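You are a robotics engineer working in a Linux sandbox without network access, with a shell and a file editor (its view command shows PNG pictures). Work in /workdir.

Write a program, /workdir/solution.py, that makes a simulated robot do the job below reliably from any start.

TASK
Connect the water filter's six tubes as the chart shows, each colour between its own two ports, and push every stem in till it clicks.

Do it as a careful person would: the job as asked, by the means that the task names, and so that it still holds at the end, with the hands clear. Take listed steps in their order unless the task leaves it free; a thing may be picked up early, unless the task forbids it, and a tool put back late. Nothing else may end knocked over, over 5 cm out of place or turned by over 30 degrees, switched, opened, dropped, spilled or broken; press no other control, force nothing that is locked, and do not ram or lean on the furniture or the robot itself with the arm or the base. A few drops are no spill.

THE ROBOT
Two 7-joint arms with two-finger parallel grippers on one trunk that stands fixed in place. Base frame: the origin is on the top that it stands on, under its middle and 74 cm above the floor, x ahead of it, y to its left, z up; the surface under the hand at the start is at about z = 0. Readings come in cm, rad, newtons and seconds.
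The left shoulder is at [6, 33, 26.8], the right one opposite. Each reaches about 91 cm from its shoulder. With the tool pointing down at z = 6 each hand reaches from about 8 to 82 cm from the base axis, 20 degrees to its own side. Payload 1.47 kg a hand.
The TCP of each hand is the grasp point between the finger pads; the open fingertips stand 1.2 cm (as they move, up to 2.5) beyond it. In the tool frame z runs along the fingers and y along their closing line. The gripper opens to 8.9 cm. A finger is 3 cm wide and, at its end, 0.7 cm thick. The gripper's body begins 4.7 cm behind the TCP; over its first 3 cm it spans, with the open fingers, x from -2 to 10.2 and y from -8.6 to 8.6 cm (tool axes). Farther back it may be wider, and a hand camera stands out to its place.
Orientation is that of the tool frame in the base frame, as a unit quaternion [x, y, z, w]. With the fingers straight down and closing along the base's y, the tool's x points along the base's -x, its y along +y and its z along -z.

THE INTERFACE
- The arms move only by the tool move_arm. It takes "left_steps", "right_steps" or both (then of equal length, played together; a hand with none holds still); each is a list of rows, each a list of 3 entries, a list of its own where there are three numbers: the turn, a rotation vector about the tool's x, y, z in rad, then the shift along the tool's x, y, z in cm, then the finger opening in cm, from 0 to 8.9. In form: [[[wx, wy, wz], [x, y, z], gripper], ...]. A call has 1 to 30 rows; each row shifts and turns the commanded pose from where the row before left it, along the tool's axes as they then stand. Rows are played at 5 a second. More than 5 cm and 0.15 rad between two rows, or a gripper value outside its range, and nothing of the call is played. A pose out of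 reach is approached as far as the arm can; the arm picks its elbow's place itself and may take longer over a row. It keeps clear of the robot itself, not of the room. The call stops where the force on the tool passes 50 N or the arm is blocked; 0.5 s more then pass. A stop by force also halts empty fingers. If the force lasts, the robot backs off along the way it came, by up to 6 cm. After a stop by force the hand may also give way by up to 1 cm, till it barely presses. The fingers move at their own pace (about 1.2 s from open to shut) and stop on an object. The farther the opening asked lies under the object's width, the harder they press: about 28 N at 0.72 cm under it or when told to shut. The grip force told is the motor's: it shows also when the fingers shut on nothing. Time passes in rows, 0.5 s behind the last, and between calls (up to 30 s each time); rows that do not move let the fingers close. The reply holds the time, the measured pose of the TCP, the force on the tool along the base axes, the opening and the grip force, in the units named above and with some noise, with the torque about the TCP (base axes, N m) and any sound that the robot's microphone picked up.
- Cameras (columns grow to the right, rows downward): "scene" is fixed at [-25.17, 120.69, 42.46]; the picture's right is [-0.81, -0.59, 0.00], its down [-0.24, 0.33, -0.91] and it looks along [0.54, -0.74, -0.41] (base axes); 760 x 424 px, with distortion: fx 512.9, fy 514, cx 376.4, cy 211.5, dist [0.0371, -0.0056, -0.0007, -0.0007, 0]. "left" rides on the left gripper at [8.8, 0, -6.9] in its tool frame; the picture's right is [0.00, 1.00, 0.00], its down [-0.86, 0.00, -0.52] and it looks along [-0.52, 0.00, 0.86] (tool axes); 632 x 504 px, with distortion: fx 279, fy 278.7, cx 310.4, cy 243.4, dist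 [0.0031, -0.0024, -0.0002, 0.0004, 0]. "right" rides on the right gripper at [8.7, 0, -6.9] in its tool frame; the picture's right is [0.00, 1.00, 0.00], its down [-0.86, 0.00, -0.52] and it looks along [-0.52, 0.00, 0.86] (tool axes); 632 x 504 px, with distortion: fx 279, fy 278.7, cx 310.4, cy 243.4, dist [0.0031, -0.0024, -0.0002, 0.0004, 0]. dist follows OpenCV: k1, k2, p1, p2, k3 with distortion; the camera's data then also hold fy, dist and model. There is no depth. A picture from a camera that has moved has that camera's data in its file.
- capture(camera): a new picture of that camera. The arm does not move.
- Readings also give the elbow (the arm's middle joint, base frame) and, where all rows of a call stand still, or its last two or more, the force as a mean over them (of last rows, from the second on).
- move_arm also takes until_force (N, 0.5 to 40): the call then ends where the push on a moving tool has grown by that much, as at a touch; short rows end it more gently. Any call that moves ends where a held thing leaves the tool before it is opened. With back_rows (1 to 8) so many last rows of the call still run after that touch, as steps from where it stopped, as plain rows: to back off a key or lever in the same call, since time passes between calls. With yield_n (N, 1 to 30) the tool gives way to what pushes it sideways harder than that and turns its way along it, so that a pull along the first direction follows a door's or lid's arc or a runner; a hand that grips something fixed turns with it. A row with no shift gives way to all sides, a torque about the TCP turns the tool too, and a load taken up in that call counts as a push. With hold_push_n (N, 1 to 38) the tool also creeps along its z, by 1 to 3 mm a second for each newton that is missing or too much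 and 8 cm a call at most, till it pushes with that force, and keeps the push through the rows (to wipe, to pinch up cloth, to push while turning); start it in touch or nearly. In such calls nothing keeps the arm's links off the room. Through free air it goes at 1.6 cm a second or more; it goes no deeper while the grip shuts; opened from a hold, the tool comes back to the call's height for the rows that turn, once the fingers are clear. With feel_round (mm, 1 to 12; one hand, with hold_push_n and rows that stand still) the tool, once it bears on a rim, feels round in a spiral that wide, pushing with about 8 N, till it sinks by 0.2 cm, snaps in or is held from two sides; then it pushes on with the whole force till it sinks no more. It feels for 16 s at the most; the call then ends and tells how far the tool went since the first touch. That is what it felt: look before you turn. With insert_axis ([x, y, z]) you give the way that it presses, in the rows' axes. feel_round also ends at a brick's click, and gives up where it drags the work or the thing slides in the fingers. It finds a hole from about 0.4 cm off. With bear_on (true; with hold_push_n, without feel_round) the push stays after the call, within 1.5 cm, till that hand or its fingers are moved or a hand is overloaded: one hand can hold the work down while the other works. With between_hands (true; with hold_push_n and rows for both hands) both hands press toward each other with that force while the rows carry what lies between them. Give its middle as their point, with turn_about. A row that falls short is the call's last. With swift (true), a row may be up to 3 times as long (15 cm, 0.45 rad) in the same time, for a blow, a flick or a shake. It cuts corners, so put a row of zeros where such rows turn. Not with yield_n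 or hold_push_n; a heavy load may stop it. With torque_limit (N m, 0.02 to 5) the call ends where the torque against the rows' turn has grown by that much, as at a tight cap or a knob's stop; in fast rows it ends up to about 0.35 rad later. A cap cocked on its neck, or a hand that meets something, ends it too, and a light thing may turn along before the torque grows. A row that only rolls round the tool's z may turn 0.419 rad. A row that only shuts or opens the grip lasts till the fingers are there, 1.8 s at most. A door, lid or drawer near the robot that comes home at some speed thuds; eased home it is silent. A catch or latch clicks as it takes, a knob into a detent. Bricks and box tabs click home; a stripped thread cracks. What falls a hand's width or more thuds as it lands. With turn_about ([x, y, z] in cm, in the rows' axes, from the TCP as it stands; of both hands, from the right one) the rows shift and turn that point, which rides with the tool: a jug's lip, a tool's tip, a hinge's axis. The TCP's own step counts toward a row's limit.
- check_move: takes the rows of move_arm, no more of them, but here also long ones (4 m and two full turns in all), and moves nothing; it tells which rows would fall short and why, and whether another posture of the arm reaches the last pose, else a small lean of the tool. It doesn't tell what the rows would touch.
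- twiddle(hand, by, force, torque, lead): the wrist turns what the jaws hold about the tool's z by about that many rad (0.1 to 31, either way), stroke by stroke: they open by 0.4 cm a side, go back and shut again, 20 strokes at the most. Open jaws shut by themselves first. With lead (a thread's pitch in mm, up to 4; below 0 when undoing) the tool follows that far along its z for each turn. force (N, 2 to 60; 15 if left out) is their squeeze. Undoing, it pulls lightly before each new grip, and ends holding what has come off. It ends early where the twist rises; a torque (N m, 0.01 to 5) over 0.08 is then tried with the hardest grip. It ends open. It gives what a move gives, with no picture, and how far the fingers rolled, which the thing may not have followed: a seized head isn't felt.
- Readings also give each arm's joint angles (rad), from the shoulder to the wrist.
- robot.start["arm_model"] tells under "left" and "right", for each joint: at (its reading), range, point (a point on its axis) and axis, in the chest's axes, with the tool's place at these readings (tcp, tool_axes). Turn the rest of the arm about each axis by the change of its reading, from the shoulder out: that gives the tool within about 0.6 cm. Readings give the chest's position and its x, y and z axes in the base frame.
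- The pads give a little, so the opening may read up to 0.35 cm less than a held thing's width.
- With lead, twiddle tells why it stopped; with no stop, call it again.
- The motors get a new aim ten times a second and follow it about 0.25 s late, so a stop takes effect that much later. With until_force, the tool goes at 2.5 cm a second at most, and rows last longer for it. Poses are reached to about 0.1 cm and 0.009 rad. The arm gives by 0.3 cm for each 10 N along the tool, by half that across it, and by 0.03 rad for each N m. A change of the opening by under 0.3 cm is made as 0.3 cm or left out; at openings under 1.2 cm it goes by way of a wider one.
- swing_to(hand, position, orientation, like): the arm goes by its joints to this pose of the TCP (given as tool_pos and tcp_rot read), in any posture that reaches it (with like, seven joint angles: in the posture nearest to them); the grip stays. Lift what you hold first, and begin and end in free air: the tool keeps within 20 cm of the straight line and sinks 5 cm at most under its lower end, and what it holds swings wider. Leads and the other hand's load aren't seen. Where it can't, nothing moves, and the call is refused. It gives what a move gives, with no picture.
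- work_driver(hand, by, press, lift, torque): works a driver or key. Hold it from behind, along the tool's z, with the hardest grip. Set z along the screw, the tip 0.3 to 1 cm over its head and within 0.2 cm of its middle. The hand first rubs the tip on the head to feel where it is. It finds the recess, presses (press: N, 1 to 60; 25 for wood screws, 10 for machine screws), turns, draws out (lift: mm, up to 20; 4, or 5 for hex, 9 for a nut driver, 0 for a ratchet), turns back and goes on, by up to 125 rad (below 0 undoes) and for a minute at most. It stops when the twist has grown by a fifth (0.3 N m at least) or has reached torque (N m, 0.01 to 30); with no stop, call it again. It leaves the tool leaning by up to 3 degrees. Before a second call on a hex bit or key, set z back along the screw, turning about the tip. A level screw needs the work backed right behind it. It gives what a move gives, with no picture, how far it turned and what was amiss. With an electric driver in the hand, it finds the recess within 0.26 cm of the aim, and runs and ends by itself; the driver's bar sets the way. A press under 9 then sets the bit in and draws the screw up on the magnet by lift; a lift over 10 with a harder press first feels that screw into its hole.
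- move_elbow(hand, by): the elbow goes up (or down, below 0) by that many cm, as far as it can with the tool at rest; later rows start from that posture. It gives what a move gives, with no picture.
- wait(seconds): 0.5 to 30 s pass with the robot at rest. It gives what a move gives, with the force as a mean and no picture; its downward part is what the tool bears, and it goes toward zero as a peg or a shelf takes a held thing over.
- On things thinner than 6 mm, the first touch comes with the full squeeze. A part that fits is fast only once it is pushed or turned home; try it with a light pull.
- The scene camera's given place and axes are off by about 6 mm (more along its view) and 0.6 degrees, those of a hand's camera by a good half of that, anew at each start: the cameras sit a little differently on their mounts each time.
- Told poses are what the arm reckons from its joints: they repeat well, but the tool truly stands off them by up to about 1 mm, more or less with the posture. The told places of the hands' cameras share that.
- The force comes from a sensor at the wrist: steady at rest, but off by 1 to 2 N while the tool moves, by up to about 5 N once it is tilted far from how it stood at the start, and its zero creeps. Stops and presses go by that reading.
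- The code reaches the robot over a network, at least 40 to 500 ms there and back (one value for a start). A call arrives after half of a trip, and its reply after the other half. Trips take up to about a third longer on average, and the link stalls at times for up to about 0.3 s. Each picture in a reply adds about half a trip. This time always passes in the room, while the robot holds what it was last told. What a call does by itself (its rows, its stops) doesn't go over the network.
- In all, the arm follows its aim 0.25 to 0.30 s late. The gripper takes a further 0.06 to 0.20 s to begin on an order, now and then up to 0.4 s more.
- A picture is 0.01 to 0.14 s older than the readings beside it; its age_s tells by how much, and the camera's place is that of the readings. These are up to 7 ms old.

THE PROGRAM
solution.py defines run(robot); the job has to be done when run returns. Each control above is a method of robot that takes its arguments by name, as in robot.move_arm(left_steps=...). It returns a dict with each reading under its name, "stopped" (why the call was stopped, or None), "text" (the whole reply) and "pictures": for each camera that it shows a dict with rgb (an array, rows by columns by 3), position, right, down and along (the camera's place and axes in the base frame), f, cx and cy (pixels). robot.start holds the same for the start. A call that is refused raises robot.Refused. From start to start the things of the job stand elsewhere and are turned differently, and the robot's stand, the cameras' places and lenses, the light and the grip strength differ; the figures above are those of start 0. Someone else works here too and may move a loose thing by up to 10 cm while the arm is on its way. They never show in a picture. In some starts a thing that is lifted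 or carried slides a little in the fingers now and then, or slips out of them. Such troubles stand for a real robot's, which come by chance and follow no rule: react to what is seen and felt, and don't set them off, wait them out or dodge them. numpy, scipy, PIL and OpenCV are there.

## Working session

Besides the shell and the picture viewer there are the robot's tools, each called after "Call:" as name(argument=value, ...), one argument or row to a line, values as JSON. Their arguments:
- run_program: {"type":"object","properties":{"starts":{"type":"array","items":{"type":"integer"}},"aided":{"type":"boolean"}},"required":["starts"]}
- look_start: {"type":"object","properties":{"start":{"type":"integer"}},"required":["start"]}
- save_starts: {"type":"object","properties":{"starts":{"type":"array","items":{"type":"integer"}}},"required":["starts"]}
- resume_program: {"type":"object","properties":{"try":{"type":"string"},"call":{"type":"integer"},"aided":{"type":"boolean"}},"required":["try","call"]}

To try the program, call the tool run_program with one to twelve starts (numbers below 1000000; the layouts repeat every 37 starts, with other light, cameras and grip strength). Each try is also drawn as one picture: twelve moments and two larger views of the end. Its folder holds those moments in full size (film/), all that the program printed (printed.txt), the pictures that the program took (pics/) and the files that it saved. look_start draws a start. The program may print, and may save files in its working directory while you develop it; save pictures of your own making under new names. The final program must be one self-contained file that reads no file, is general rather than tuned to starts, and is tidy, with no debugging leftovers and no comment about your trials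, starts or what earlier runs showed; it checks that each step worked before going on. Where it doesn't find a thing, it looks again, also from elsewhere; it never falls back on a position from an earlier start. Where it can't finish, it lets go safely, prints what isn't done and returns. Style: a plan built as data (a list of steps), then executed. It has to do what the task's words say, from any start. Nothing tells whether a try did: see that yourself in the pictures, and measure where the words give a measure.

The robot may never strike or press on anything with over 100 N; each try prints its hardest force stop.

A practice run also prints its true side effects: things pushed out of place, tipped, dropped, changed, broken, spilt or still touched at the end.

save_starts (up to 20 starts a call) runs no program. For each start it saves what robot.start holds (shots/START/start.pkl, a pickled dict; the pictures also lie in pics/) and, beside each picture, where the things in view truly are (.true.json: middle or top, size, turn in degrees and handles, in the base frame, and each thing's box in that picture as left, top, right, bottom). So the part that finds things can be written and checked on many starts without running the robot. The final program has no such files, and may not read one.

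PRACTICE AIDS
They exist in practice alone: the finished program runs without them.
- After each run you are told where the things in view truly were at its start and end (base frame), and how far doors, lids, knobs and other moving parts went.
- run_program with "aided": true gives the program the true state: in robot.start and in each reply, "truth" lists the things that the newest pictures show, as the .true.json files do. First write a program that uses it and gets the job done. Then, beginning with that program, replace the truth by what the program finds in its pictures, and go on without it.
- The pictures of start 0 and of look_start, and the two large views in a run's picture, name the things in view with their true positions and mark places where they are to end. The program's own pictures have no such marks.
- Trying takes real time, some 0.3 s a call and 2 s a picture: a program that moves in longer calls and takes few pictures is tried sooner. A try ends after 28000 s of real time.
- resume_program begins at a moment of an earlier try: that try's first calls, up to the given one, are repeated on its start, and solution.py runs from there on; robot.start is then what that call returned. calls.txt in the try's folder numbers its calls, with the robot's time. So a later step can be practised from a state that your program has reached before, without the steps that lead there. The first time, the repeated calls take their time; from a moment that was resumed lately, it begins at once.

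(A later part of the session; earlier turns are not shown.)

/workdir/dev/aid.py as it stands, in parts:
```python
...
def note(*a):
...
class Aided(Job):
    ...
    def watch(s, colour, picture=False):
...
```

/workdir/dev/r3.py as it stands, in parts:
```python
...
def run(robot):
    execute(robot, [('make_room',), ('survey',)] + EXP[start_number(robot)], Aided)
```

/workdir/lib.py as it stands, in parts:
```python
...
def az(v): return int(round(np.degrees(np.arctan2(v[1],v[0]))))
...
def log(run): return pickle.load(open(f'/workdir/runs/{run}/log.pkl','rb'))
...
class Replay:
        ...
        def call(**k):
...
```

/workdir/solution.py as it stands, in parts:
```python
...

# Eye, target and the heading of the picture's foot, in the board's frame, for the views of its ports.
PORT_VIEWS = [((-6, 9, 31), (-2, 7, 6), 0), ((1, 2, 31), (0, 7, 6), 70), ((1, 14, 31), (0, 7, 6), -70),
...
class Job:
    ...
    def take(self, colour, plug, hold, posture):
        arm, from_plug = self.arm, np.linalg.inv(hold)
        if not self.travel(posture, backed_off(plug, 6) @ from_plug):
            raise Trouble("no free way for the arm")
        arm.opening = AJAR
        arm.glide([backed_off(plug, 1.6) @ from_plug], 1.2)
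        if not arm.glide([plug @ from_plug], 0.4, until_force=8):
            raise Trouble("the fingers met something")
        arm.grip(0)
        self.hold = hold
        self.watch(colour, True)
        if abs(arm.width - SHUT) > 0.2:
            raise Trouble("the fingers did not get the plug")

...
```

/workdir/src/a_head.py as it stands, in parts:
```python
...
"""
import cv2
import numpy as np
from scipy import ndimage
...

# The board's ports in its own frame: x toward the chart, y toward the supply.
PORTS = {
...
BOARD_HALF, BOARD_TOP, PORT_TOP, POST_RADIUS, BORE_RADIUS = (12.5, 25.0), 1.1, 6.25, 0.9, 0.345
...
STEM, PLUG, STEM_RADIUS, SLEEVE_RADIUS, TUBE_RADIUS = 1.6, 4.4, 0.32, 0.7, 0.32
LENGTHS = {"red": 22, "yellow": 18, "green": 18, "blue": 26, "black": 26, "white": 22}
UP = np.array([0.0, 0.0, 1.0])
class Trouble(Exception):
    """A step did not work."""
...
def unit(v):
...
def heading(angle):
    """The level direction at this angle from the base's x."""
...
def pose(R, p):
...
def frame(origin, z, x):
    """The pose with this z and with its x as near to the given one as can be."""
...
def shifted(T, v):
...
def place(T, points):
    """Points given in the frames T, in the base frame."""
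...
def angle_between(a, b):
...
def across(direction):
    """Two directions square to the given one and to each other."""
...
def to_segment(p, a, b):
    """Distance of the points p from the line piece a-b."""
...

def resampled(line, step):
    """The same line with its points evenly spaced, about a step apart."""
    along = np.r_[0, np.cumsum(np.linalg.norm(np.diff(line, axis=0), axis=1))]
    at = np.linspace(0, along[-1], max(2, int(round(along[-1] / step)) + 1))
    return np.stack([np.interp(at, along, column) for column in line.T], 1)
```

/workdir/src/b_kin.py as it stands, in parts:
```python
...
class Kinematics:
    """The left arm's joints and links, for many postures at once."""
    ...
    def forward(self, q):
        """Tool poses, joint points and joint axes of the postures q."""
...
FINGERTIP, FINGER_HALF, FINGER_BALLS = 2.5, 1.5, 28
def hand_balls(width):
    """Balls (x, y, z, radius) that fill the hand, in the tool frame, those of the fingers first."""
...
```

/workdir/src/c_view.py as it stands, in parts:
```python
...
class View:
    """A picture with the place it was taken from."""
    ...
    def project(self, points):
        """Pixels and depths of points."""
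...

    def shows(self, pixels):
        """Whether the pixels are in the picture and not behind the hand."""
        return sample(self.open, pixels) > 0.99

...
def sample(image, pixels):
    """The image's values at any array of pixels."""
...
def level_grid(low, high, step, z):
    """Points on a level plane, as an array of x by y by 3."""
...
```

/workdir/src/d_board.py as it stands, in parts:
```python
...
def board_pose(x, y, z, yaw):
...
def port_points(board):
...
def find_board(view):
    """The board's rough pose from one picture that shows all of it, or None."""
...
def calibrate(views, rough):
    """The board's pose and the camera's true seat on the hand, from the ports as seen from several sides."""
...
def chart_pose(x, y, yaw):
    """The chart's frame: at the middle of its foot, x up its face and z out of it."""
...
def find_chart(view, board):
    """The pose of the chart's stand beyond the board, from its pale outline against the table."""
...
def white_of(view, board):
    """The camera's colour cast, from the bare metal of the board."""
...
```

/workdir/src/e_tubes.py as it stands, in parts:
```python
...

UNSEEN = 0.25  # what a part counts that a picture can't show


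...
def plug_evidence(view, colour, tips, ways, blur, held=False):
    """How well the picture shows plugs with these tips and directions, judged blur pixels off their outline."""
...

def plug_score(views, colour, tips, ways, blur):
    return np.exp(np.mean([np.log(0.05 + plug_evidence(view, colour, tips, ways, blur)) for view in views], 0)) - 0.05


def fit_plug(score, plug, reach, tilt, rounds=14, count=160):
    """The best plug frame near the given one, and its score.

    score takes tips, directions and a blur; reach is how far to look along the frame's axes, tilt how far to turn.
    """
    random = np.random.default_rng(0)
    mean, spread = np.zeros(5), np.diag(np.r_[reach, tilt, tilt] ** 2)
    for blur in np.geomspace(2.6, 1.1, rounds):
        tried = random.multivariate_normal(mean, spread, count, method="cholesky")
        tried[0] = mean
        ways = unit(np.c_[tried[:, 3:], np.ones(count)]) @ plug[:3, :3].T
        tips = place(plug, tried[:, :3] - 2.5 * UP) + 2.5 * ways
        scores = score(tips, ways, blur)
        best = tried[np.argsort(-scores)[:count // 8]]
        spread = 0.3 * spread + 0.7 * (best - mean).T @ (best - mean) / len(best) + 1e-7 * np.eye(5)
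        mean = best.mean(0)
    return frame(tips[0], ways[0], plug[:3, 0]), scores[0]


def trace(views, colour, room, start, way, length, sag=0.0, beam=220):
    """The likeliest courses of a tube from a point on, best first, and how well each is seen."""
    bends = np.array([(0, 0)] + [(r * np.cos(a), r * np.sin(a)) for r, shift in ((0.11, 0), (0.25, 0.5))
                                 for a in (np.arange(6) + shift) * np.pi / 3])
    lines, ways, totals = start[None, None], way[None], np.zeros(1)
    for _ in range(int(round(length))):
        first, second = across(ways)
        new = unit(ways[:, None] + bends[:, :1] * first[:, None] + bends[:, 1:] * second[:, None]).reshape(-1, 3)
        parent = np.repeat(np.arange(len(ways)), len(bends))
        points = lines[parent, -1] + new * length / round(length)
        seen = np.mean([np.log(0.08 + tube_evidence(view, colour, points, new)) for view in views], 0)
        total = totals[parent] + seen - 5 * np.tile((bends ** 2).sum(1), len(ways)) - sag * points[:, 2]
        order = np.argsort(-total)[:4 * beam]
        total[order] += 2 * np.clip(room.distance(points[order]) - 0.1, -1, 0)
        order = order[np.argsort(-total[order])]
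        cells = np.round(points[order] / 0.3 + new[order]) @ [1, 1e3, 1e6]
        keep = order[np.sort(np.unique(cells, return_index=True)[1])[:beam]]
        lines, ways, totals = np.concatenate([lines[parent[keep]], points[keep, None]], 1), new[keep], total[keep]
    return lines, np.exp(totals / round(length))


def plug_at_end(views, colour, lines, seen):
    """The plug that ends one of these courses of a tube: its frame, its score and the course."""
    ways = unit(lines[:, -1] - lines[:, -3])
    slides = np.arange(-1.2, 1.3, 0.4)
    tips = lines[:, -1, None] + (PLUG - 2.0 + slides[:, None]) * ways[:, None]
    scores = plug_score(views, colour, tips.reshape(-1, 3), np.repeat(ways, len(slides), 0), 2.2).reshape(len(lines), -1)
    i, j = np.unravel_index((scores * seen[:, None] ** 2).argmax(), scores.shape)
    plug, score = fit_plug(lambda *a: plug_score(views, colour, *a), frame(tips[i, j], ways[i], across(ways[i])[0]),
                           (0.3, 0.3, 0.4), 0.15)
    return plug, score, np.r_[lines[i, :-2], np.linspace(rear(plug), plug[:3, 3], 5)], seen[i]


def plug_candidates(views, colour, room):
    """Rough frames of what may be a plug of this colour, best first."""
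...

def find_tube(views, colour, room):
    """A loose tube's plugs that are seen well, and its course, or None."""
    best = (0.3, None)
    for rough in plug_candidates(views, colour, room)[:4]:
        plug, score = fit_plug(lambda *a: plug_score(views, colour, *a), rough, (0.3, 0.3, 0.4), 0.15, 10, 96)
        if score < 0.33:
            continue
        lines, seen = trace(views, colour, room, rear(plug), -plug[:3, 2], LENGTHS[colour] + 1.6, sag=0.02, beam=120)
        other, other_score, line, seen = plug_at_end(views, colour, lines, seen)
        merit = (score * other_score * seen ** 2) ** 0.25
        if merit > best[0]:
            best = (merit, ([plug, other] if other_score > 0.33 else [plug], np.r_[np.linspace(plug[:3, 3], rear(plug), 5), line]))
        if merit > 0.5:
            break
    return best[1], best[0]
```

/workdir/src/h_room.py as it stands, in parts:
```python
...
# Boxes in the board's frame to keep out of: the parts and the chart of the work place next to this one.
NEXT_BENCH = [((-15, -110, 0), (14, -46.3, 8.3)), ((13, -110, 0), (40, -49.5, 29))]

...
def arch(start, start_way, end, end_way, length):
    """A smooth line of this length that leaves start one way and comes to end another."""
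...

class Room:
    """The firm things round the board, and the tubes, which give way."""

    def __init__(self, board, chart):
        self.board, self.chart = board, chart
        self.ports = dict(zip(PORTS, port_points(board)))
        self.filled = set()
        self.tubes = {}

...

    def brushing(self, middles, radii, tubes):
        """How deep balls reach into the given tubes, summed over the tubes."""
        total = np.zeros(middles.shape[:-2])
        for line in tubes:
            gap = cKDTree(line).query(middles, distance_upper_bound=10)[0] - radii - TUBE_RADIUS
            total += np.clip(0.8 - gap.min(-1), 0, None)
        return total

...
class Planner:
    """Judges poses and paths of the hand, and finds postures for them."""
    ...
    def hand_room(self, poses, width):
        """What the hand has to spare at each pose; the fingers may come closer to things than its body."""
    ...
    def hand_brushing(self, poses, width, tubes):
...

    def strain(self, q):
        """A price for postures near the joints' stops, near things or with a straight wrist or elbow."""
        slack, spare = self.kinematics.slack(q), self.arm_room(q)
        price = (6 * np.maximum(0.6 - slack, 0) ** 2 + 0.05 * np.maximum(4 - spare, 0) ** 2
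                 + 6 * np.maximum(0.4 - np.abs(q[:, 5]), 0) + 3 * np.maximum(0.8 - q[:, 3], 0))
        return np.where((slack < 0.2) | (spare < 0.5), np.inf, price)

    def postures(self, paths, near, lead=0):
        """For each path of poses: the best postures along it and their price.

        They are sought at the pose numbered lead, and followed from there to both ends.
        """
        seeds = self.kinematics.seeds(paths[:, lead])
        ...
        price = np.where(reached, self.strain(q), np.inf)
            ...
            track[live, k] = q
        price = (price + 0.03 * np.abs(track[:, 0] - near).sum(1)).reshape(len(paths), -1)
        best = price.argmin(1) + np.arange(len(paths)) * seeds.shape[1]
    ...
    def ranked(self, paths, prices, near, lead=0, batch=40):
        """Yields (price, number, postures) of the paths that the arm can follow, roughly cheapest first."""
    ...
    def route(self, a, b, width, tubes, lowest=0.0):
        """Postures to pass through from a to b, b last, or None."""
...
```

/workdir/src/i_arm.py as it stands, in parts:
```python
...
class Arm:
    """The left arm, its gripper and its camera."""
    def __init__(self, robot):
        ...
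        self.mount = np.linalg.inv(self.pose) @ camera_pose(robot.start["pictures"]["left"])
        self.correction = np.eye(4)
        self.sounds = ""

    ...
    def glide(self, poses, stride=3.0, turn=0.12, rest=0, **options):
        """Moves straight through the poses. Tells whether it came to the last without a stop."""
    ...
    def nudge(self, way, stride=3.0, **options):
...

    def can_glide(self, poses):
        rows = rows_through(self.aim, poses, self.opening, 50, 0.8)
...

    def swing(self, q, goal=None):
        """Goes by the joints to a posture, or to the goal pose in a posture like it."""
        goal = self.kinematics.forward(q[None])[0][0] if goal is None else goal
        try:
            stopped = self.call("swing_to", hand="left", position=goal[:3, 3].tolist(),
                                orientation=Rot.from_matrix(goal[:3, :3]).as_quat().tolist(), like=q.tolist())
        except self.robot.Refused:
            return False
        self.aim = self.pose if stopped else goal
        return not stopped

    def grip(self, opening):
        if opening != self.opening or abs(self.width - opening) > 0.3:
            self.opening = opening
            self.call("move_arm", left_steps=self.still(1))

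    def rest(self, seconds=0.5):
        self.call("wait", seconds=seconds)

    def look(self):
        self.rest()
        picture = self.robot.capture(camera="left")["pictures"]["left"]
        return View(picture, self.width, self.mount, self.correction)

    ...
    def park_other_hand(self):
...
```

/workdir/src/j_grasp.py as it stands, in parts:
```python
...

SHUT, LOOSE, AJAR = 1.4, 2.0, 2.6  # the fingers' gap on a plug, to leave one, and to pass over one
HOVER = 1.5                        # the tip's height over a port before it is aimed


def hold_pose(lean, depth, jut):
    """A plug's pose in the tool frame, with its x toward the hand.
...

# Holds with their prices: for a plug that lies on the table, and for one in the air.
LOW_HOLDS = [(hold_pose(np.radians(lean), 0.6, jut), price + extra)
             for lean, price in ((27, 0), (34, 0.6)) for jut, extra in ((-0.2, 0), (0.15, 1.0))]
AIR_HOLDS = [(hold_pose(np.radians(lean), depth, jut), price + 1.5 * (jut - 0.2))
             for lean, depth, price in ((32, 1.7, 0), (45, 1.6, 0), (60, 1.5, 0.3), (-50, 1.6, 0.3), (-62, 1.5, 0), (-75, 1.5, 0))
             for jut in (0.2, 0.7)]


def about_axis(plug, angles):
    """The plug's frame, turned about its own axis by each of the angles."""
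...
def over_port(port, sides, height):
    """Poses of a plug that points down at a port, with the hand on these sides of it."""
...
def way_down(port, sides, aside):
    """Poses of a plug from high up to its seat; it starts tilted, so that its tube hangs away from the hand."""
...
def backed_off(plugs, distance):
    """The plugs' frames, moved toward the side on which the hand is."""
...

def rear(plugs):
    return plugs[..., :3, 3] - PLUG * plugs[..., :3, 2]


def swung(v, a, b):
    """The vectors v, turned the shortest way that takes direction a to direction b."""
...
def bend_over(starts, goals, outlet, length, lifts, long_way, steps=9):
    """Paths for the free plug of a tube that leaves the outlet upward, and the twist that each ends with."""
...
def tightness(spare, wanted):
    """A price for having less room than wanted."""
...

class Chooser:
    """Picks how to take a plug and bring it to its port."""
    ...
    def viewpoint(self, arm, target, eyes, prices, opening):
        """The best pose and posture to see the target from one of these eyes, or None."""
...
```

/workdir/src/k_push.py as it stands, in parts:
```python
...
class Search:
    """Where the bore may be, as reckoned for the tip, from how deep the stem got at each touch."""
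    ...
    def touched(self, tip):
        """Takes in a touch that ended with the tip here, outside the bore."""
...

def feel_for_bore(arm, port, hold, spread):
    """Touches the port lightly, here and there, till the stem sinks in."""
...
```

View /workdir/v/a.png

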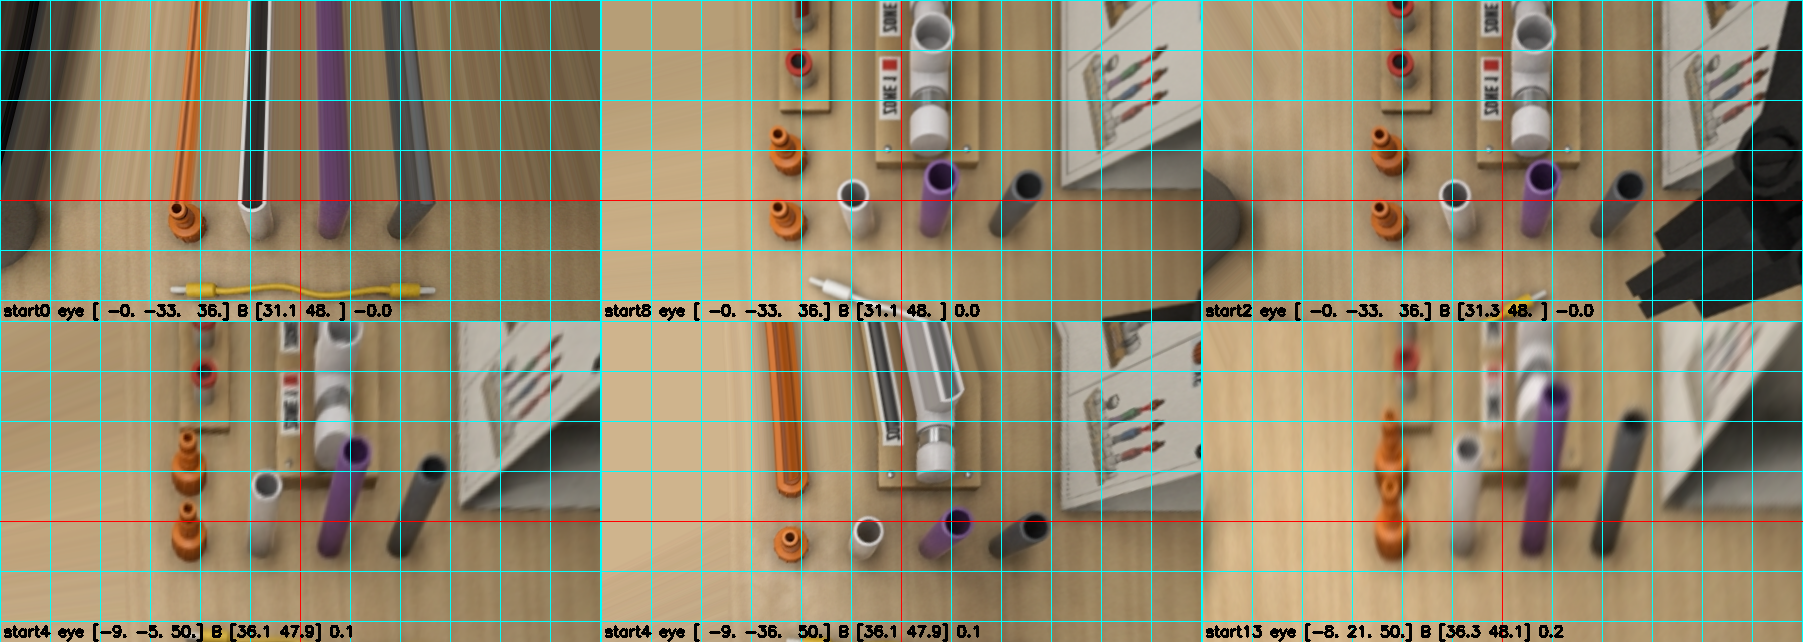

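```bash
cd /workdir; cp -r src src_old1; python3 - <<'E'
def sub(f,a,b):
    s=open(f).read(); assert s.count(a)==1,(f,a,s.count(a)); open(f,'w').write(s.replace(a,b))
sub('src/a_head.py','import cv2\n','from collections import namedtuple\nfrom itertools import islice\n\nimport cv2\n')
sub('src/a_head.py','''def resampled(line, step):''','''def rear(plugs):
    return plugs[..., :3, 3] - PLUG * plugs[..., :3, 2]


def resampled(line, step):''')
sub('src/h_room.py','''NEXT_BENCH = [((-15, -110, 0), (14, -46.3, 8.3)), ((13, -110, 0), (40, -49.5, 29))]''',
'''NEXT_BENCH = [((-13.5, -110, 0), (0, -45.8, 4.8)), ((-6, -110, 0), (12, -46.1, 9)), ((15, -110, 0), (45, -50.5, 29))]''')
sub('src/h_room.py','''class Room:''','''def reach_of(outlet, length):
    """Points all over the room in which a tube may stand or hang that is plugged in at one end."""
    bends = np.linspace(0.05, 0.5 if length < STANDS_UP else 2.3, 7)[:, None, None, None]
    along = np.linspace(0.1, 1, 10)[:, None, None] * bends
    ways = heading(np.radians(np.arange(0, 360, 20)))
    return outlet + (length + PLUG) / bends * (np.sin(along) * UP + (1 - np.cos(along)) * ways)


class Room:''')
sub('src/a_head.py','UP = np','STANDS_UP = 20  # a shorter tube carries its own weight\nUP = np')
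sub('src/h_room.py','''    def brushing(self, middles''','''    def settled(self, plug):
        """The plug's frame, level and lying on the table or the board where it is seen to be nearly so."""
        middle, way = plug[:3, 3] - 3 * plug[:3, 2], plug[:3, 2]
        for floor in (0, BOARD_TOP):
            lying = middle * [1, 1, 0] + UP * (floor + SLEEVE_RADIUS)
            if abs(way[2]) < 0.12 and middle[2] < lying[2] + 0.3 and 0.6 < self.distance(lying[None])[0] < 0.75:
                way = unit(way * [1, 1, 0])
                return frame(lying + 3 * way, way, plug[:3, 0])
        return shifted(plug, UP * max(0, SLEEVE_RADIUS + 1.3 * abs(way[2]) - middle[2]))

    def brushing(self, middles''')
sub('src/h_room.py','''    def strain(self, q):''','''    def arm_hides(self, q, sights):
        """The share of the lines of sight, each given as points along it, that pass through the arm."""
        shoulder, _, elbow, _, wrist = self.kinematics.forward(q[None])[1][0, :5]
        links = ((shoulder * [1, 1, 0], shoulder), (shoulder, elbow), (elbow, wrist))
        return np.mean(np.min([to_segment(sights, a, b).min(-1) for a, b in links], 0) < 7)

    def strain(self, q):''')
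sub('src/h_room.py','''+ 3 * np.maximum(0.8 - q[:, 3], 0))''','''+ 3 * np.maximum(0.8 - q[:, 3], 0) + (q[:, 5] < 0))''')
sub('src/h_room.py','''price + 0.03 * np.abs(track[:, 0] - near).sum(1)''','''price + 0.06 * np.abs(track[:, 0] - near).sum(1)''')

# arm
sub('src/i_arm.py','''        self.correction = np.eye(4)
''','''        self.correction, self.white, self.view = np.eye(4), 1, None
''')
s=open('src/i_arm.py').read()
a=s.index('    def can_glide'); b=s.index('    def grip(')
s=s[:a]+'''    def swing(self, q, goal=None):
        """Goes by the joints to a posture, or to the goal pose in a posture like it."""
        way = self.kinematics.forward(np.linspace(self.joints, q, 13))[0]
        goal, line = way[-1] if goal is None else goal, way[:, :3, 3]
        if to_segment(line, line[0], line[-1] + 1e-6).max() > 16 or line[:, 2].min() < line[[0, -1], 2].min() - 4:
            return self.swing_straight((self.joints + q) / 2, way[:7]) and self.swing_straight(q, np.r_[way[6:-1], [goal]])
        return self.swing_straight(q, np.r_[way[:-1], [goal]])

    def swing_straight(self, q, way):
        goal = way[-1]
        try:
            stopped = self.call("swing_to", hand="left", position=goal[:3, 3].tolist(),
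                                orientation=Rot.from_matrix(goal[:3, :3]).as_quat().tolist(), like=q.tolist())
        except self.robot.Refused:
            return self.glide(way[2::2], 4.0, 0.14)
        self.aim = self.pose if stopped else goal
        return not stopped

'''+s[b:]
s=s.replace('''        return View(picture, self.width, self.mount, self.correction)''','''        self.view = View(picture, self.width, self.mount, self.correction, self.white)
        return self.view''').replace('''    def look(self):
        self.rest()''','''    def look(self, after=0.5):
        self.rest(after)''')
open('src/i_arm.py','w').write(s)

# tubes
s=open('src/e_tubes.py').read()
a=s.index('def plug_score'); b=s.index('def trace(')
s=s[:a]+'''def plug_score(views, colour, tips, ways, blur):
    """The evidence of all the pictures together; it is nothing under the table and a little better low down."""
    seen = np.exp(np.mean([np.log(0.05 + plug_evidence(view, colour, tips, ways, blur)) for view in views], 0)) - 0.05
    heights = tips[:, 2:] - ways[:, 2:] * [STEM, PLUG] - SLEEVE_RADIUS
    return seen - np.interp(heights, (-2, -0.05, 0, 2), (0.5, 0, 0, 0.015)).sum(1)


def fit_plug(views, colour, plug, reach, score=plug_score, rounds=14, count=160):
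    """The best plug frame near the given one, and its score.

    reach tells how far to look: along the frame's three axes, then in tilts toward its x and its y.
    """
    random = np.random.default_rng(0)
    mean, spread = np.zeros(5), np.diag(np.square(reach))
    for blur in np.geomspace(2.6, 1.1, rounds):
        tried = random.multivariate_normal(mean, spread, count, method="cholesky")
        tried[0] = mean
        ways = unit(np.c_[tried[:, 3:], np.ones(count)]) @ plug[:3, :3].T
        tips = place(plug, tried[:, :3] - 2.5 * UP) + 2.5 * ways
        scores = score(views, colour, tips, ways, blur)
        best = tried[np.argsort(0.002 * np.square(tried / reach).sum(1) - scores)[:count // 8]]
        spread = 0.3 * spread + 0.7 * (best - mean).T @ (best - mean) / len(best) + 1e-9 * np.eye(5)
        mean = best.mean(0)
    return frame(tips[0], ways[0], plug[:3, 0]), scores[0]


def shown_by(view, colour, plug):
    """How well one picture shows a plug at this frame."""
    return plug_evidence(view, colour, plug[None, :3, 3], plug[None, :3, 2], 1.4)[0]


def fit_held(view, colour, hold):
    """The hold, corrected by how the plug is seen to sit between the fingers, and its score."""
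    plug, score = fit_plug([view], colour, view.tool @ hold, (0.01, 0.06, 0.25, 0.005, 0.05),
                           lambda views, *plugs: plug_evidence(views[0], *plugs, held=True))
    return np.linalg.inv(view.tool) @ plug, score


'''+s[b:]
s=s.replace('''    plug, score = fit_plug(lambda *a: plug_score(views, colour, *a), frame(tips[i, j], ways[i], across(ways[i])[0]),
                           (0.3, 0.3, 0.4), 0.15)''','''    plug, score = fit_plug(views, colour, frame(tips[i, j], ways[i], across(ways[i])[0]), ROUGH)''')
s=s.replace('''fit_plug(lambda *a: plug_score(views, colour, *a), rough, (0.3, 0.3, 0.4), 0.15, 10, 96)''','''fit_plug(views, colour, rough, ROUGH, rounds=10, count=96)''')
s=s.replace('''UNSEEN = 0.25  # what a part counts that a picture can't show''','''UNSEEN = 0.25                        # what a part counts that a picture can't show
ROUGH = (0.4, 0.4, 0.4, 0.15, 0.15)  # how far a plug may be from a first guess''')
a=s.index('def find_tube')
s=s[:a]+'''def find_tube(views, colour, room):
    """A loose tube's plugs that are seen well, and its course, or None."""
    best = (0.5, None)
    for rough in plug_candidates(views, colour, room)[:5]:
        plug, score = fit_plug(views, colour, rough, ROUGH, rounds=10, count=96)
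        if score < 0.36:
            continue
        lines, seen = trace(views, colour, room, rear(plug), -plug[:3, 2], LENGTHS[colour] + 1.6, sag=0.02, beam=120)
        other, other_score, line, seen = plug_at_end(views, colour, lines, seen)
        merit = (score * max(other_score, UNSEEN) * seen ** 2) ** 0.25
        note("    candidate", colour, plug, score, other_score, seen, merit)
        if merit > best[0]:
            plugs = [room.settled(p) for p, s in ((plug, score), (other, other_score)) if s > 0.36]
            best = (merit, (plugs, resampled(np.r_[[plug[:3, 3]], line], 0.5)))
        if merit > 0.58:
            break
    return best[1]
'''
open('src/e_tubes.py','w').write(s)

# grasps
sub('src/j_grasp.py','''def rear(plugs):
    return plugs[..., :3, 3] - PLUG * plugs[..., :3, 2]


''','')
sub('src/j_grasp.py','''SHUT, LOOSE, AJAR = 1.4, 2.0, 2.6  # the fingers' gap on a plug, to leave one, and to pass over one
HOVER = 1.5                        # the tip's height over a port before it is aimed
''','''SHUT, LOOSE, AJAR, WIDE = 1.4, 2.0, 2.6, 4.4  # the fingers' gap on a plug, to leave one, pass over one and see one
HOVER = 1.5                                   # the tip's height over a port before it is aimed
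STAND_OFF = 6                                 # from how far the hand takes its last look at a plug

# A way to take a plug and move it: the plug's poses from where it is on, with the postures for them.
Way = namedtuple("Way", "price hold plugs postures")
''')
sub('src/j_grasp.py','''# Holds with their prices: for a plug that lies on the table, and for one in the air.''','''# Holds with their prices: for a plug that lies on the table, for one in the air, and just to move one.''')
sub('src/j_grasp.py','''             for jut in (0.2, 0.7)]
''','''             for jut in (0.2, 0.7)] + [(hold, price + 1.5) for hold, price in LOW_HOLDS[2:]]
MOVING_HOLDS = [(hold_pose(np.radians(side * lean), depth, jut), price)
                for lean, depth, jut, price in ((90, 0.55, -0.1, 0), (65, 0.6, -1.2, 0.3), (115, 0.6, 1.0, 0.3), (90, 0.2, -0.1, 2))
                for side in (1, -1)]
''')
s=open('src/j_grasp.py').read()
a=s.index('class Chooser')
s=s[:a]+'''SKY = np.concatenate([np.cos(rise) * heading(np.linspace(0, 2 * np.pi, n, endpoint=False)) + np.sin(rise) * UP
                      for rise, n in zip(np.radians([90, 76, 62, 47, 32, 16, 0]), (1, 8, 12, 16, 18, 20, 20))])


class Chooser:
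    """Picks where to look from, how to take a plug and how to bring it to its place."""

    def __init__(self, planner):
        self.planner, self.room = planner, planner.room
        self.failed = []

    def again(self, tools):
        """A price for poses of the hand like those that have failed."""
        return sum((4 * (np.linalg.norm(tools[:, :3, 3] - other[:3, 3], axis=1) < 2)
                    * (np.linalg.norm(tools[:, :3, :3] - other[:3, :3], axis=(1, 2)) < 0.5) for other in self.failed), 0)

    def grasp_prices(self, plugs, hold, colour):
        """Prices for taking the plug from the x side of each of these frames."""
        tools = np.stack([backed_off(plugs, d) for d in (0, 1.5, 4, STAND_OFF)], 1) @ np.linalg.inv(hold)
        spare = np.minimum(self.planner.hand_room(tools[:, :3], AJAR).min(1), self.planner.hand_room(tools[:, 3], WIDE))
        balls = hand_balls(AJAR)
        middles, others = place(tools, balls[:, :3]), self.room.others(colour)
        fingers = self.room.brushing(middles[..., :FINGER_BALLS, :], balls[:FINGER_BALLS, 3], others)
        body = self.room.brushing(middles[..., FINGER_BALLS:, :], balls[FINGER_BALLS:, 3], self.room.tubes.values())
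        return tightness(spare, 0.1) + 8 * fingers.max(1) ** 2 + 1.5 * body.max(1) + self.again(tools[:, 0])

    def seat_prices(self, port, sides, hold, colour, toward):
        """Prices for pushing the plug home with the hand on these sides, its tube bending toward a direction."""
        plugs = np.stack([over_port(self.room.ports[port], sides, h) for h in (-STEM, HOVER)], 1)
        tools = np.concatenate([plugs, backed_off(plugs[:, 1:], 2.5)], 1) @ np.linalg.inv(hold)
        spare = np.minimum(self.planner.hand_room(tools[:, :2], SHUT).min(1), self.planner.hand_room(tools, LOOSE).min(1))
        brushing = self.planner.hand_brushing(tools, AJAR, self.room.others(colour)).max(1)
        facing = heading(sides) @ unit(toward)
        price = tightness(spare, 0.4) + 1.2 * brushing + self.again(tools[:, 0])
        return price + 0.5 * (1 + facing) + 6 * np.maximum(facing, 0) ** 2

    def pick_up(self, colour, plugs, hold, near):
        """The best way to take one of these loose plugs in this hold, or None."""
        rolls = np.radians([0, -7, 7, -14, 14, -30, 30])
        frames = np.concatenate([about_axis(frame(p[:3, 3], p[:3, 2], UP + 1e-3), rolls) for p in plugs])
        prices = self.grasp_prices(frames, hold, colour) + 8 * (1 - np.cos(np.tile(rolls, len(plugs))))
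        paths = np.stack([backed_off(frames, STAND_OFF), frames, shifted(frames, UP * 12)], 1)
        for price, k, postures in self.planner.ranked(paths @ np.linalg.inv(hold), prices, near, lead=1):
            return Way(price, hold, paths[k], postures)

    def bring_in(self, colour, port, toward, hold, near):
        """The best way down to a port for the plug of a loose tube, or None."""
        sides, point = np.radians(np.arange(0, 360, 15)), self.room.ports[port]
        outward = unit((point - self.planner.kinematics.points[0]) * [1, 1, 0])
        paths = np.concatenate([way_down(point, sides, aside * outward) for aside in (0, 12, -10)])
        tools = paths @ np.linalg.inv(hold)
        prices = (self.seat_prices(port, sides, hold, colour, toward) + np.array([[0], [0.3], [0.6]])).ravel()
        prices += tightness(self.planner.hand_room(tools[:, :3], SHUT).min(1), 2)
        prices += 0.5 * self.planner.hand_brushing(tools[:, :3], SHUT, self.room.others(colour)).max(1)
        for price, k, postures in self.planner.ranked(tools, prices, near, lead=4, batch=12):
            return Way(price, hold, paths[k], postures)

    def first_end(self, colour, plugs, port, toward, near):
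        """The best ways to pick a loose tube up and to bring it in to its port, or None."""
        found = []
        for hold, price in LOW_HOLDS:
            taking = self.pick_up(colour, plugs, hold, near)
            bringing = taking and self.bring_in(colour, port, toward, hold, near)
            if bringing:
                found.append((taking._replace(price=taking.price + price), bringing))
        return min(found, key=lambda ways: ways[0].price + ways[1].price, default=None)

    def any_grasp(self, colour, plugs, near):
        """The best way to take a loose tube just to move it, or None."""
        found = [(self.pick_up(colour, plugs, hold, near), price) for hold, price in MOVING_HOLDS]
        return min((way._replace(price=way.price + price) for way, price in found if way),
                   key=lambda way: way.price, default=None)

    def lay_down(self, colour, hold, now, near):
        """The best way to lay the held tube down beside the board, or None."""
        length = LENGTHS[colour] + 2 * PLUG
        spots = [(x + way * length / 2, side * y, way) for x in (-8, -2, 4) for side in (-1, 1)
                 for y in (32, 34.5, 37) for way in (-1, 1)]
        plugs = self.room.board @ np.array([frame([x, y, 1], [way, 0, 0], UP) for x, y, way in spots])
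        lines = plugs[:, None, :3, 3] - plugs[:, None, :3, 2] * np.linspace(0, length, 30)[:, None]
        prices = self.grasp_prices(plugs, LOW_HOLDS[0][0], colour) + self.grasp_prices(plugs, hold, colour)
        prices += self.room.brushing(lines, 2.0, self.room.others(colour))
        prices += 0.05 * np.linalg.norm(plugs[:, :3, 3] - now[:3, 3], axis=1) + angle_between(plugs[:, :3, 2], now[:3, 2])
        paths = np.stack([shifted(plugs, height * UP - 0.45 * height * plugs[:, :3, 2]) for height in (26, 16, 7, 0)], 1)
        for price, k, postures in self.planner.ranked(paths @ np.linalg.inv(hold), prices, near, lead=3, batch=12):
            return Way(price, hold, paths[k], postures)

    def second_end(self, colour, plug, port, first_port, near):
        """The best way to take the free plug and bend it over to its port, or None."""
        angles = np.radians(np.arange(0, 360, 15))
        frames = about_axis(frame(plug[:3, 3], plug[:3, 2], UP + 1e-3), angles)
        outlet, goals = self.room.outlet(first_port), over_port(self.room.ports[port], angles, HOVER)
        toward = self.room.ports[first_port] - self.room.ports[port]
        options = []
        for number, (hold, price) in enumerate(AIR_HOLDS):
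            taking = self.reachable(frames @ np.linalg.inv(hold), self.grasp_prices(frames, hold, colour), near)
            seating = taking and self.reachable(goals @ np.linalg.inv(hold),
                                                self.seat_prices(port, angles, hold, colour, toward), near)
            options += [(price + a + b + 0.04 * lift, number, i, j, lift, long_way)
                        for i, a in taking for j, b in seating for lift in (1.5, 6, 12) for long_way in (0, 1)]
        if not options:
            return None
        options = np.array(sorted(options)[:6000])
        prices, (numbers, i, j) = options[:, 0], options[:, 1:4].T.astype(int)
        paths, twist = bend_over(frames[i], goals[j], outlet, LENGTHS[colour], options[:, 4], options[:, 5])
        sweep = len(paths[0]) * Rot.from_matrix(paths[:, 1, :3, :3] @ paths[:, 0, :3, :3].transpose(0, 2, 1)).magnitude()
        prices = prices + 0.3 * twist ** 2 + 0.3 * sweep + np.where((np.abs(twist) > 3.7) | (sweep > 4.3), np.inf, 0)
        some = np.argsort(prices)[:900]
        paths, prices, numbers = paths[some], prices[some], numbers[some]
        paths = np.concatenate([backed_off(paths[:, :1], STAND_OFF), paths, shifted(paths[:, -1:], -UP * (HOVER + STEM))], 1)
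        tools = paths @ np.linalg.inv([hold for hold, _ in AIR_HOLDS])[numbers, None]
        between, others = tools[:, 2:-2], self.room.others(colour)
        body = paths[:, 2:-2, None, :3, 3] - paths[:, 2:-2, None, :3, 2] * np.array([0.3, 2.3, 4])[:, None]
        prices = prices + tightness(self.planner.hand_room(between, SHUT).min(1), 1.5)
        prices += tightness(self.room.distance(body).min((1, 2)) - 0.4, 1.0)
        prices += 0.6 * self.planner.hand_brushing(between, SHUT, others).max(1)
        prices += 4 * self.room.brushing(body, 0.7, others).max(1)
        for price, k, postures in self.planner.ranked(tools, prices, near, lead=len(tools[0]) - 1):
            note("    twist", twist[some][k], "sweep", sweep[some][k], "lift", options[some][k, 4])
            return Way(price, AIR_HOLDS[numbers[k]][0], paths[k], postures)

    def reachable(self, tools, prices, near):
        """Numbers and prices of the tool poses that the arm can take up."""
        some = np.flatnonzero(prices < min(prices.min() + 8, 30))
        if len(some) == 0:
            return []
        strain = self.planner.postures(tools[some, None], near)[1]
        return [(k, prices[k] + 0.3 * s) for k, s in zip(some, strain) if np.isfinite(s)]

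    def viewpoints(self, arm, points, distance, wanted, earlier):
        """Poses and postures that show the points, best first: from about one of the wanted directions,
        and from another than the earlier views."""
        target = (points.min(0) + points.max(0)) / 2
        ways = np.r_[wanted, SKY]
        prices = 6 * angle_between(ways[:, None], wanted).min(1) ** 2
        for view in earlier:
            prices += 15 * np.maximum(0.6 - angle_between(ways, view.eye - target), 0)
        some = np.argsort(prices)[:40]
        eyes, prices = target + distance * np.r_[ways[some], 1.2 * ways[some]], np.r_[prices[some], prices[some] + 0.8]
        sights = points[:, None] + (eyes[:, None, None] - points[:, None]) * np.linspace(0.1, 0.9, 9)[:, None]
        prices += 8 * np.mean(self.room.distance(sights).min(2) < 0.2, 1)
        first, second = across(unit(target - eyes))
        roll = np.radians(np.arange(0, 360, 30))[:, None, None]
        tools = arm.viewpoint(eyes, target, np.cos(roll) * first + np.sin(roll) * second).reshape(-1, 4, 4)
        pixels, _ = arm.view.project(place(arm.view.tool @ np.linalg.inv(tools), points))
        prices = np.tile(prices, len(roll)) + 20 * np.mean(~arm.view.shows(pixels, margin=12), 1)
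        prices += 0.6 * Rot.from_matrix(tools[:, :3, :3] @ arm.pose[:3, :3].T).magnitude()
        some = np.argsort(prices)[:400]
        tools, prices, sights = tools[some], prices[some], sights[some % len(eyes)]
        prices += tightness(self.planner.hand_room(tools, arm.opening) - 1.5, 2)
        prices += 6 * self.planner.hand_brushing(tools, arm.opening + 3, self.room.tubes.values())
        found = [(price + 20 * self.planner.arm_hides(postures[0], sights[k]), k, postures[0]) for price, k, postures
                 in islice(self.planner.ranked(tools[:, None], prices, arm.joints, batch=24), 24)]
        return [(tools[k], q) for _, k, q in sorted(found, key=lambda entry: entry[:2])]
'''
open('src/j_grasp.py','w').write(s)
sub('src/c_view.py','''    def shows(self, pixels):
        """Whether the pixels are in the picture and not behind the hand."""
        return sample(self.open, pixels) > 0.99''','''    def shows(self, pixels, margin=0):
        """Whether the pixels are in the picture and not behind the hand, by this margin."""
        mask = cv2.erode(self.open, np.ones((2 * margin, 2 * margin))) if margin else self.open
        return sample(mask, pixels) > 0.99''')

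s=open('src/k_push.py').read()
a=s.index('def feel_for_bore')
s=s[:a]+'''def push_in(arm, rim, hold, unloaded):
    """Pushes the stem on, giving way to forces from the side. Tells whether it clicked; if not, it is still outside."""
    arm.sounds, pushing, depth = "", np.zeros(3), 0
    for _ in range(16):
        aside = np.clip(0.012 * pushing * [1, 1, 0], -0.08, 0.08)
        arm.nudge(aside - UP * (0.32 if depth > 0.7 else 0.18), 0.16, rest=2)
        pushing, depth = arm.force - unloaded, rim - (arm.pose @ hold)[2, 3]
        note("  push %.2f" % depth, pushing, arm.sounds.strip(), arm.width)
        if "snap" in arm.sounds or "click" in arm.sounds:
            arm.nudge(UP * 0.03 * max(0, pushing[2] - 2), 0.3)
            return True
        if depth < 0.65 and pushing[2] > 8.5:
            return False
        if pushing[2] > 42 or depth > STEM + 0.9 or arm.width < SHUT - 0.3:
            break
    raise Trouble("the stem did not click")


def seat(arm, port, hold):
    """Touches the port lightly, here and there, till the stem sinks in, and pushes it home."""
    level, unloaded, side = arm.aim, arm.force, (arm.aim @ hold)[:3, 0]
    search = Search(0.08 ** 2 * np.eye(3) + 0.15 ** 2 * np.outer(side, side))
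    for _ in range(16):
        guess = search.best()
        above = shifted(level, port + guess + 0.35 * UP - (level @ hold)[:3, 3])
        arm.glide([shifted(arm.aim, UP * max(0, above[2, 3] - arm.aim[2, 3])), above], 0.5, rest=1)
        miss = (above - arm.pose)[:3, 3] * [1, 1, 0]
        arm.nudge(0.6 * miss - 1.3 * UP, 0.05, until_force=4.5)
        tip = (arm.pose @ hold)[:3, 3] - port
        note("  probe", guess, "->", tip, arm.force)
        if arm.width < SHUT - 0.3:
            raise Trouble("the plug left the fingers")
        if tip[2] < guess[2] - 0.18 and push_in(arm, port[2] + guess[2], hold, unloaded):
            return
        search.touched(tip)
    raise Trouble("the bore was not found")
'''
open('src/k_push.py','w').write(s)
E
cat > src/m_job.py <<'E'


# ---------------------------------------------------------------- the job's steps

# Eye, target and the heading of the picture's foot, in the board's frame, for the views of its ports.
PORT_VIEWS = [((-6, 9, 31), (-2, 7, 6), 0), ((1, 2, 31), (0, 7, 6), 70), ((1, 14, 31), (0, 7, 6), -70),
              ((7, 0, 33), (0, 2, 6), -150), ((1, -3, 31), (0, -8, 6), -80), ((-5, -9, 31), (-1, -7, 6), 0)]
# Corners of the parts of the table on which to look for tubes, in the board's frame.
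AREAS = [((-26, -44), (24, -24)), ((-26, 24), (24, 44)), ((-16, -26), (14, 4)), ((-16, -4), (14, 26)), ((-34, -14), (-12, 28))]


def slanting(slant):
    """Directions all round that lean this far from straight up."""
    return np.cos(slant) * UP + np.sin(slant) * heading(np.radians(np.arange(0, 360, 30)))


class Job:
    def __init__(self, robot):
        self.arm = Arm(robot)
        self.room = self.planner = self.chooser = None
        self.held = self.hold = None  # the colour of the plug in the fingers, and its pose in them
        self.areas = list(AREAS)
        self.moved = set()

    # ---- steps

    def make_room(self):
        """Takes the right arm out of the way and lifts the left."""
        self.arm.park_other_hand()
        self.arm.opening = 0.0
        self.arm.nudge(UP * max(0, 38 - self.arm.aim[2, 3]))

    def survey(self):
        """Finds the board, its ports and the chart's stand, and where the camera truly sits."""
        arm = self.arm
        for eye in ((25, 48, 45), (28, 42, 50), (22, 54, 50)):
            arm.glide([arm.viewpoint(eye, (eye[0] + 1, eye[1], 6), heading(0.0))], 4.5, 0.14)
            views = [arm.look()]
            rough = find_board(views[0])
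            if rough is not None:
                break
        else:
            raise Trouble("the board is not seen")
        self.furnish(board_pose(*rough), views[0])
        for eye, target, foot in PORT_VIEWS:
            eye, target = place(self.room.board, np.array([eye, target]))
            tool = arm.viewpoint(eye, target, heading(rough[3] + np.radians(foot)))
            postures, price = self.planner.postures(tool[None, None], arm.joints)
            if np.isfinite(price[0]) and self.travel(postures[0, 0], tool):
                views.append(arm.look())
        board, arm.correction = calibrate(views, rough)
        arm.white = arm.white * white_of(views[0], board)
        self.furnish(board, views[0])

    def plug_in(self, colour, port, other_port):
        """Puts one end of a tube into this port, unless it is there already."""
        if port in self.room.filled:
            return
        if other_port in self.room.filled:
            self.bend_in(colour, port, other_port)
        else:
            self.fetch(colour, port, other_port)

    def withdraw(self):
        """Takes the hand up and away from the tubes."""
        self.view_of(port_points(self.room.board), 42, UP[None])

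    # ---- getting about

    def furnish(self, board, overview):
        self.room = Room(board, find_chart(overview, board))
        self.planner = Planner(self.arm.kinematics, self.room)
        self.chooser = Chooser(self.planner)

    def travel(self, q, goal, lowest=0.0):
        """Swings the arm to a posture by a free way. Tells whether it got there."""
        stops = self.planner.route(self.arm.joints, q, self.arm.opening, self.room.others(self.held), lowest)
        return stops is not None and all(self.arm.swing(stop, goal if stop is q else None) for stop in stops)

    def carry(self, way, first, last):
        """Takes the held plug through these poses of a way."""
        for q, plug in zip(way.postures[first:last], way.plugs[first:last]):
            if not self.arm.swing(q, plug @ np.linalg.inv(way.hold)):
                raise Trouble("the arm did not get through with the plug")
        self.check_grip()

    def lift_to(self, way):
        """Lifts the held tube clear of everything and takes it to the start of a way."""
        tool = way.plugs[0] @ np.linalg.inv(way.hold)
        self.arm.nudge(UP * max(0, 31 - (self.arm.aim @ way.hold)[2, 3]), 2.5)
        self.check_grip()
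        if not self.travel(way.postures[0], tool, lowest=28):
            raise Trouble("the arm did not get through with the plug")

    # ---- looking

    def view_of(self, points, distance, wanted, earlier=()):
        """A picture of the points from about this far, from about one of the wanted directions."""
        self.arm.grip(0)
        for tool, q in self.chooser.viewpoints(self.arm, points, distance, wanted, earlier)[:5]:
            if self.travel(q, tool):
                return self.arm.look()
        raise Trouble("there is no place to look from")

    def find_loose(self, colour):
        """The plugs of a loose tube and the pictures that show them; other tubes that are seen are noted."""
        room = self.room

        def grid(area):
            return place(room.board, level_grid(*area, 10, 1).reshape(-1, 3))

        if colour in room.tubes:
            middle = room.tubes[colour].mean(0)
            self.areas.sort(key=lambda area: np.linalg.norm(grid(area).mean(0) - middle))
        for area in list(self.areas):
            self.areas.append(self.areas.pop(self.areas.index(area)))
            views, found = [], None
            while len(views) < 2 or (found is None and len(views) < 3):
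                views.append(self.view_of(grid(area), 35, slanting(0.3), views))
                found = find_tube(views, colour, room) if len(views) > 1 else None
            for other in self.loose() - {colour}:
                if other not in room.tubes or views[0].shows(views[0].project(room.tubes[other])[0]).mean() > 0.5:
                    seen = find_tube(views, other, room)
                    room.tubes.update({other: seen[1]} if seen else {})
            if found:
                plugs, room.tubes[colour] = found
                note("  loose", colour, *plugs)
                return plugs, views
        raise Trouble("the tube is not seen")

    def loose(self):
        return {colour for colour, *ports in CHART if not self.room.filled.intersection(ports)}

    def find_free(self, colour, port):
        """The free plug of a tube that sits in this port, and the pictures that show it."""
        room, length = self.room, LENGTHS[colour]
        reach = reach_of(room.outlet(port), length)
        room.tubes[colour] = reach.reshape(-1, 3)
        points = np.r_[reach[::3, 4::5, ::3].reshape(-1, 3), [room.outlet(port)]]
        distance, wanted = (28, slanting(1.0)) if length < STANDS_UP else (40, slanting(0.4))
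        views = [self.view_of(points, distance, wanted)]
        for _ in range(5):
            views = views[-2:] + [self.view_of(points, distance, wanted, views[-2:])]
            lines, seen = trace(views, colour, room, room.outlet(port), UP, length + 1.6)
            plug, score, line, seen = plug_at_end(views, colour, lines, seen)
            shown = [shown_by(view, colour, plug) for view in views]
            note("  free", colour, plug, score, seen, np.array(shown))
            if seen > 0.3 and sorted(shown)[-2] > 0.36:
                room.tubes[colour] = resampled(line, 0.5)
                return plug, [view for view, how in zip(views, shown) if how > 0.36]
            if seen > 0.3:
                points, distance, wanted = np.r_[line[::4], line[-5:]], 34, slanting(0.6)
        raise Trouble("the free plug is not seen")

    def look_across(self, colour, plug, views):
        """The plug's frame from a close look at it, slanting to the side from which the hand will come."""
        wanted = about_axis(plug, np.radians([-75, -60, -45, 45, 60, 75]))[:, :3, 0]
        view = self.view_of(np.linspace(plug[:3, 3], rear(plug), 3), 19, wanted)
        for _ in range(12):
            plug, score = fit_plug([view], colour, plug, (0.6, 0.6, 0.6, 0.12, 0.12), rounds=16)
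            view = self.arm.look(1.0)
            later, score = fit_plug([view], colour, plug, (0.2, 0.2, 0.2, 0.03, 0.03))
            drift = np.linalg.norm(np.diff(view.project(np.array([plug[:3, 3], later[:3, 3]]))[0], axis=0)) * 19 / view.focus[0]
            note("  across", later, score, "drift", drift)
            if score < 0.36:
                raise Trouble("the plug is not where it was")
            if drift < 0.08:
                return later, [view]
        raise Trouble("the plug does not come to rest")

    # ---- handling plugs

    def fetch(self, colour, port, other_port):
        """Picks a loose tube up and plugs it in; one that lies badly is first laid somewhere better."""
        room, arm = self.room, self.arm
        plugs, views = self.find_loose(colour)
        ways = self.chooser.first_end(colour, plugs, port, room.ports[other_port] - room.ports[port], arm.joints)
        if ways is None or (ways[0].price > 10 and colour not in self.moved):
            way = self.chooser.any_grasp(colour, plugs, arm.joints)
            if way is not None and (ways is None or way.price < ways[0].price - 4):
                note("move", colour, way.price, way.hold, way.plugs[1], way.postures[1])
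                self.take(colour, way, views)
                self.moved.add(colour)
                self.lay_down()
                plugs, views = self.find_loose(colour)
                ways = self.chooser.first_end(colour, plugs, port, room.ports[other_port] - room.ports[port], arm.joints)
        if ways is None:
            raise Trouble("there is no way to take the tube")
        taking, bringing = ways
        note("first", colour, port, taking.price, bringing.price, taking.hold, taking.plugs[1], bringing.plugs[-1], taking.postures[1], bringing.postures[-1])
        self.take(colour, taking, views)
        self.lift_to(bringing)
        self.carry(bringing, 1, -1)
        self.insert(port)
        room.tubes[colour] = reach_of(room.outlet(port), LENGTHS[colour]).reshape(-1, 3)

    def bend_in(self, colour, port, first_port):
        """Takes the free plug of a tube, bends the tube over and plugs it in."""
        room, arm = self.room, self.arm
        plug, views = self.find_free(colour, first_port)
        way = self.chooser.second_end(colour, plug, port, first_port, arm.joints)
        if way is None:
            raise Trouble("there is no way to take the free plug")
        note("second", colour, port, way.price, way.hold, way.plugs[1], way.plugs[-1], way.postures[1], way.postures[-1])
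        plug, views = self.look_across(colour, way.plugs[1], views)
        self.take(colour, way._replace(plugs=np.r_[[backed_off(plug, STAND_OFF), plug], way.plugs[2:]]), views)
        self.carry(way, 2, -1)
        self.insert(port)
        room.tubes[colour] = arch(room.outlet(first_port), UP, room.outlet(port), -UP, LENGTHS[colour])

    def take(self, colour, way, views):
        """Goes near a plug, looks at it once more and grips it."""
        arm, from_plug = self.arm, np.linalg.inv(way.hold)
        self.chooser.failed.append(way.plugs[1] @ from_plug)
        if not self.travel(way.postures[0], way.plugs[0] @ from_plug):
            raise Trouble("there is no free way to the plug")
        arm.grip(WIDE)
        view = arm.look()
        plug, _ = fit_plug([view] * len(views) + views, colour, way.plugs[1], ROUGH, rounds=18)
        note("  last look", plug, shown_by(view, colour, plug), [shown_by(v, colour, plug) for v in views], "moved", (plug[:3, 3] - way.plugs[1][:3, 3]) @ plug[:3, :3])
        if shown_by(view, colour, plug) < 0.36:
            self.chooser.failed.pop()
            raise Trouble("the plug is not where it was")
        plug = self.room.settled(plug)
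        tool = backed_off(plug, np.linspace(0, 0.4, 9)[:, None]) @ from_plug
        clear = self.planner.hand_room(tool, AJAR) > 0.03
        if not clear.any():
            raise Trouble("there is no room for the fingers")
        tool = tool[clear.argmax()]
        arm.opening = AJAR
        arm.glide([backed_off(plug, 1.8) @ from_plug], 1.2, rest=1)
        miss = (arm.aim - arm.pose)[:3, 3]
        if not arm.glide([shifted(tool, 0.6 * miss)], 0.4, until_force=8):
            note("  met", (arm.pose - tool)[:3, 3], arm.force)
            if np.linalg.norm((arm.pose - tool)[:3, 3]) > 0.3:
                raise Trouble("the fingers met something")
            arm.nudge(0.08 * plug[:3, 0])
        arm.grip(0)
        self.held, self.hold = colour, way.hold
        self.check_grip()
        self.chooser.failed.pop()
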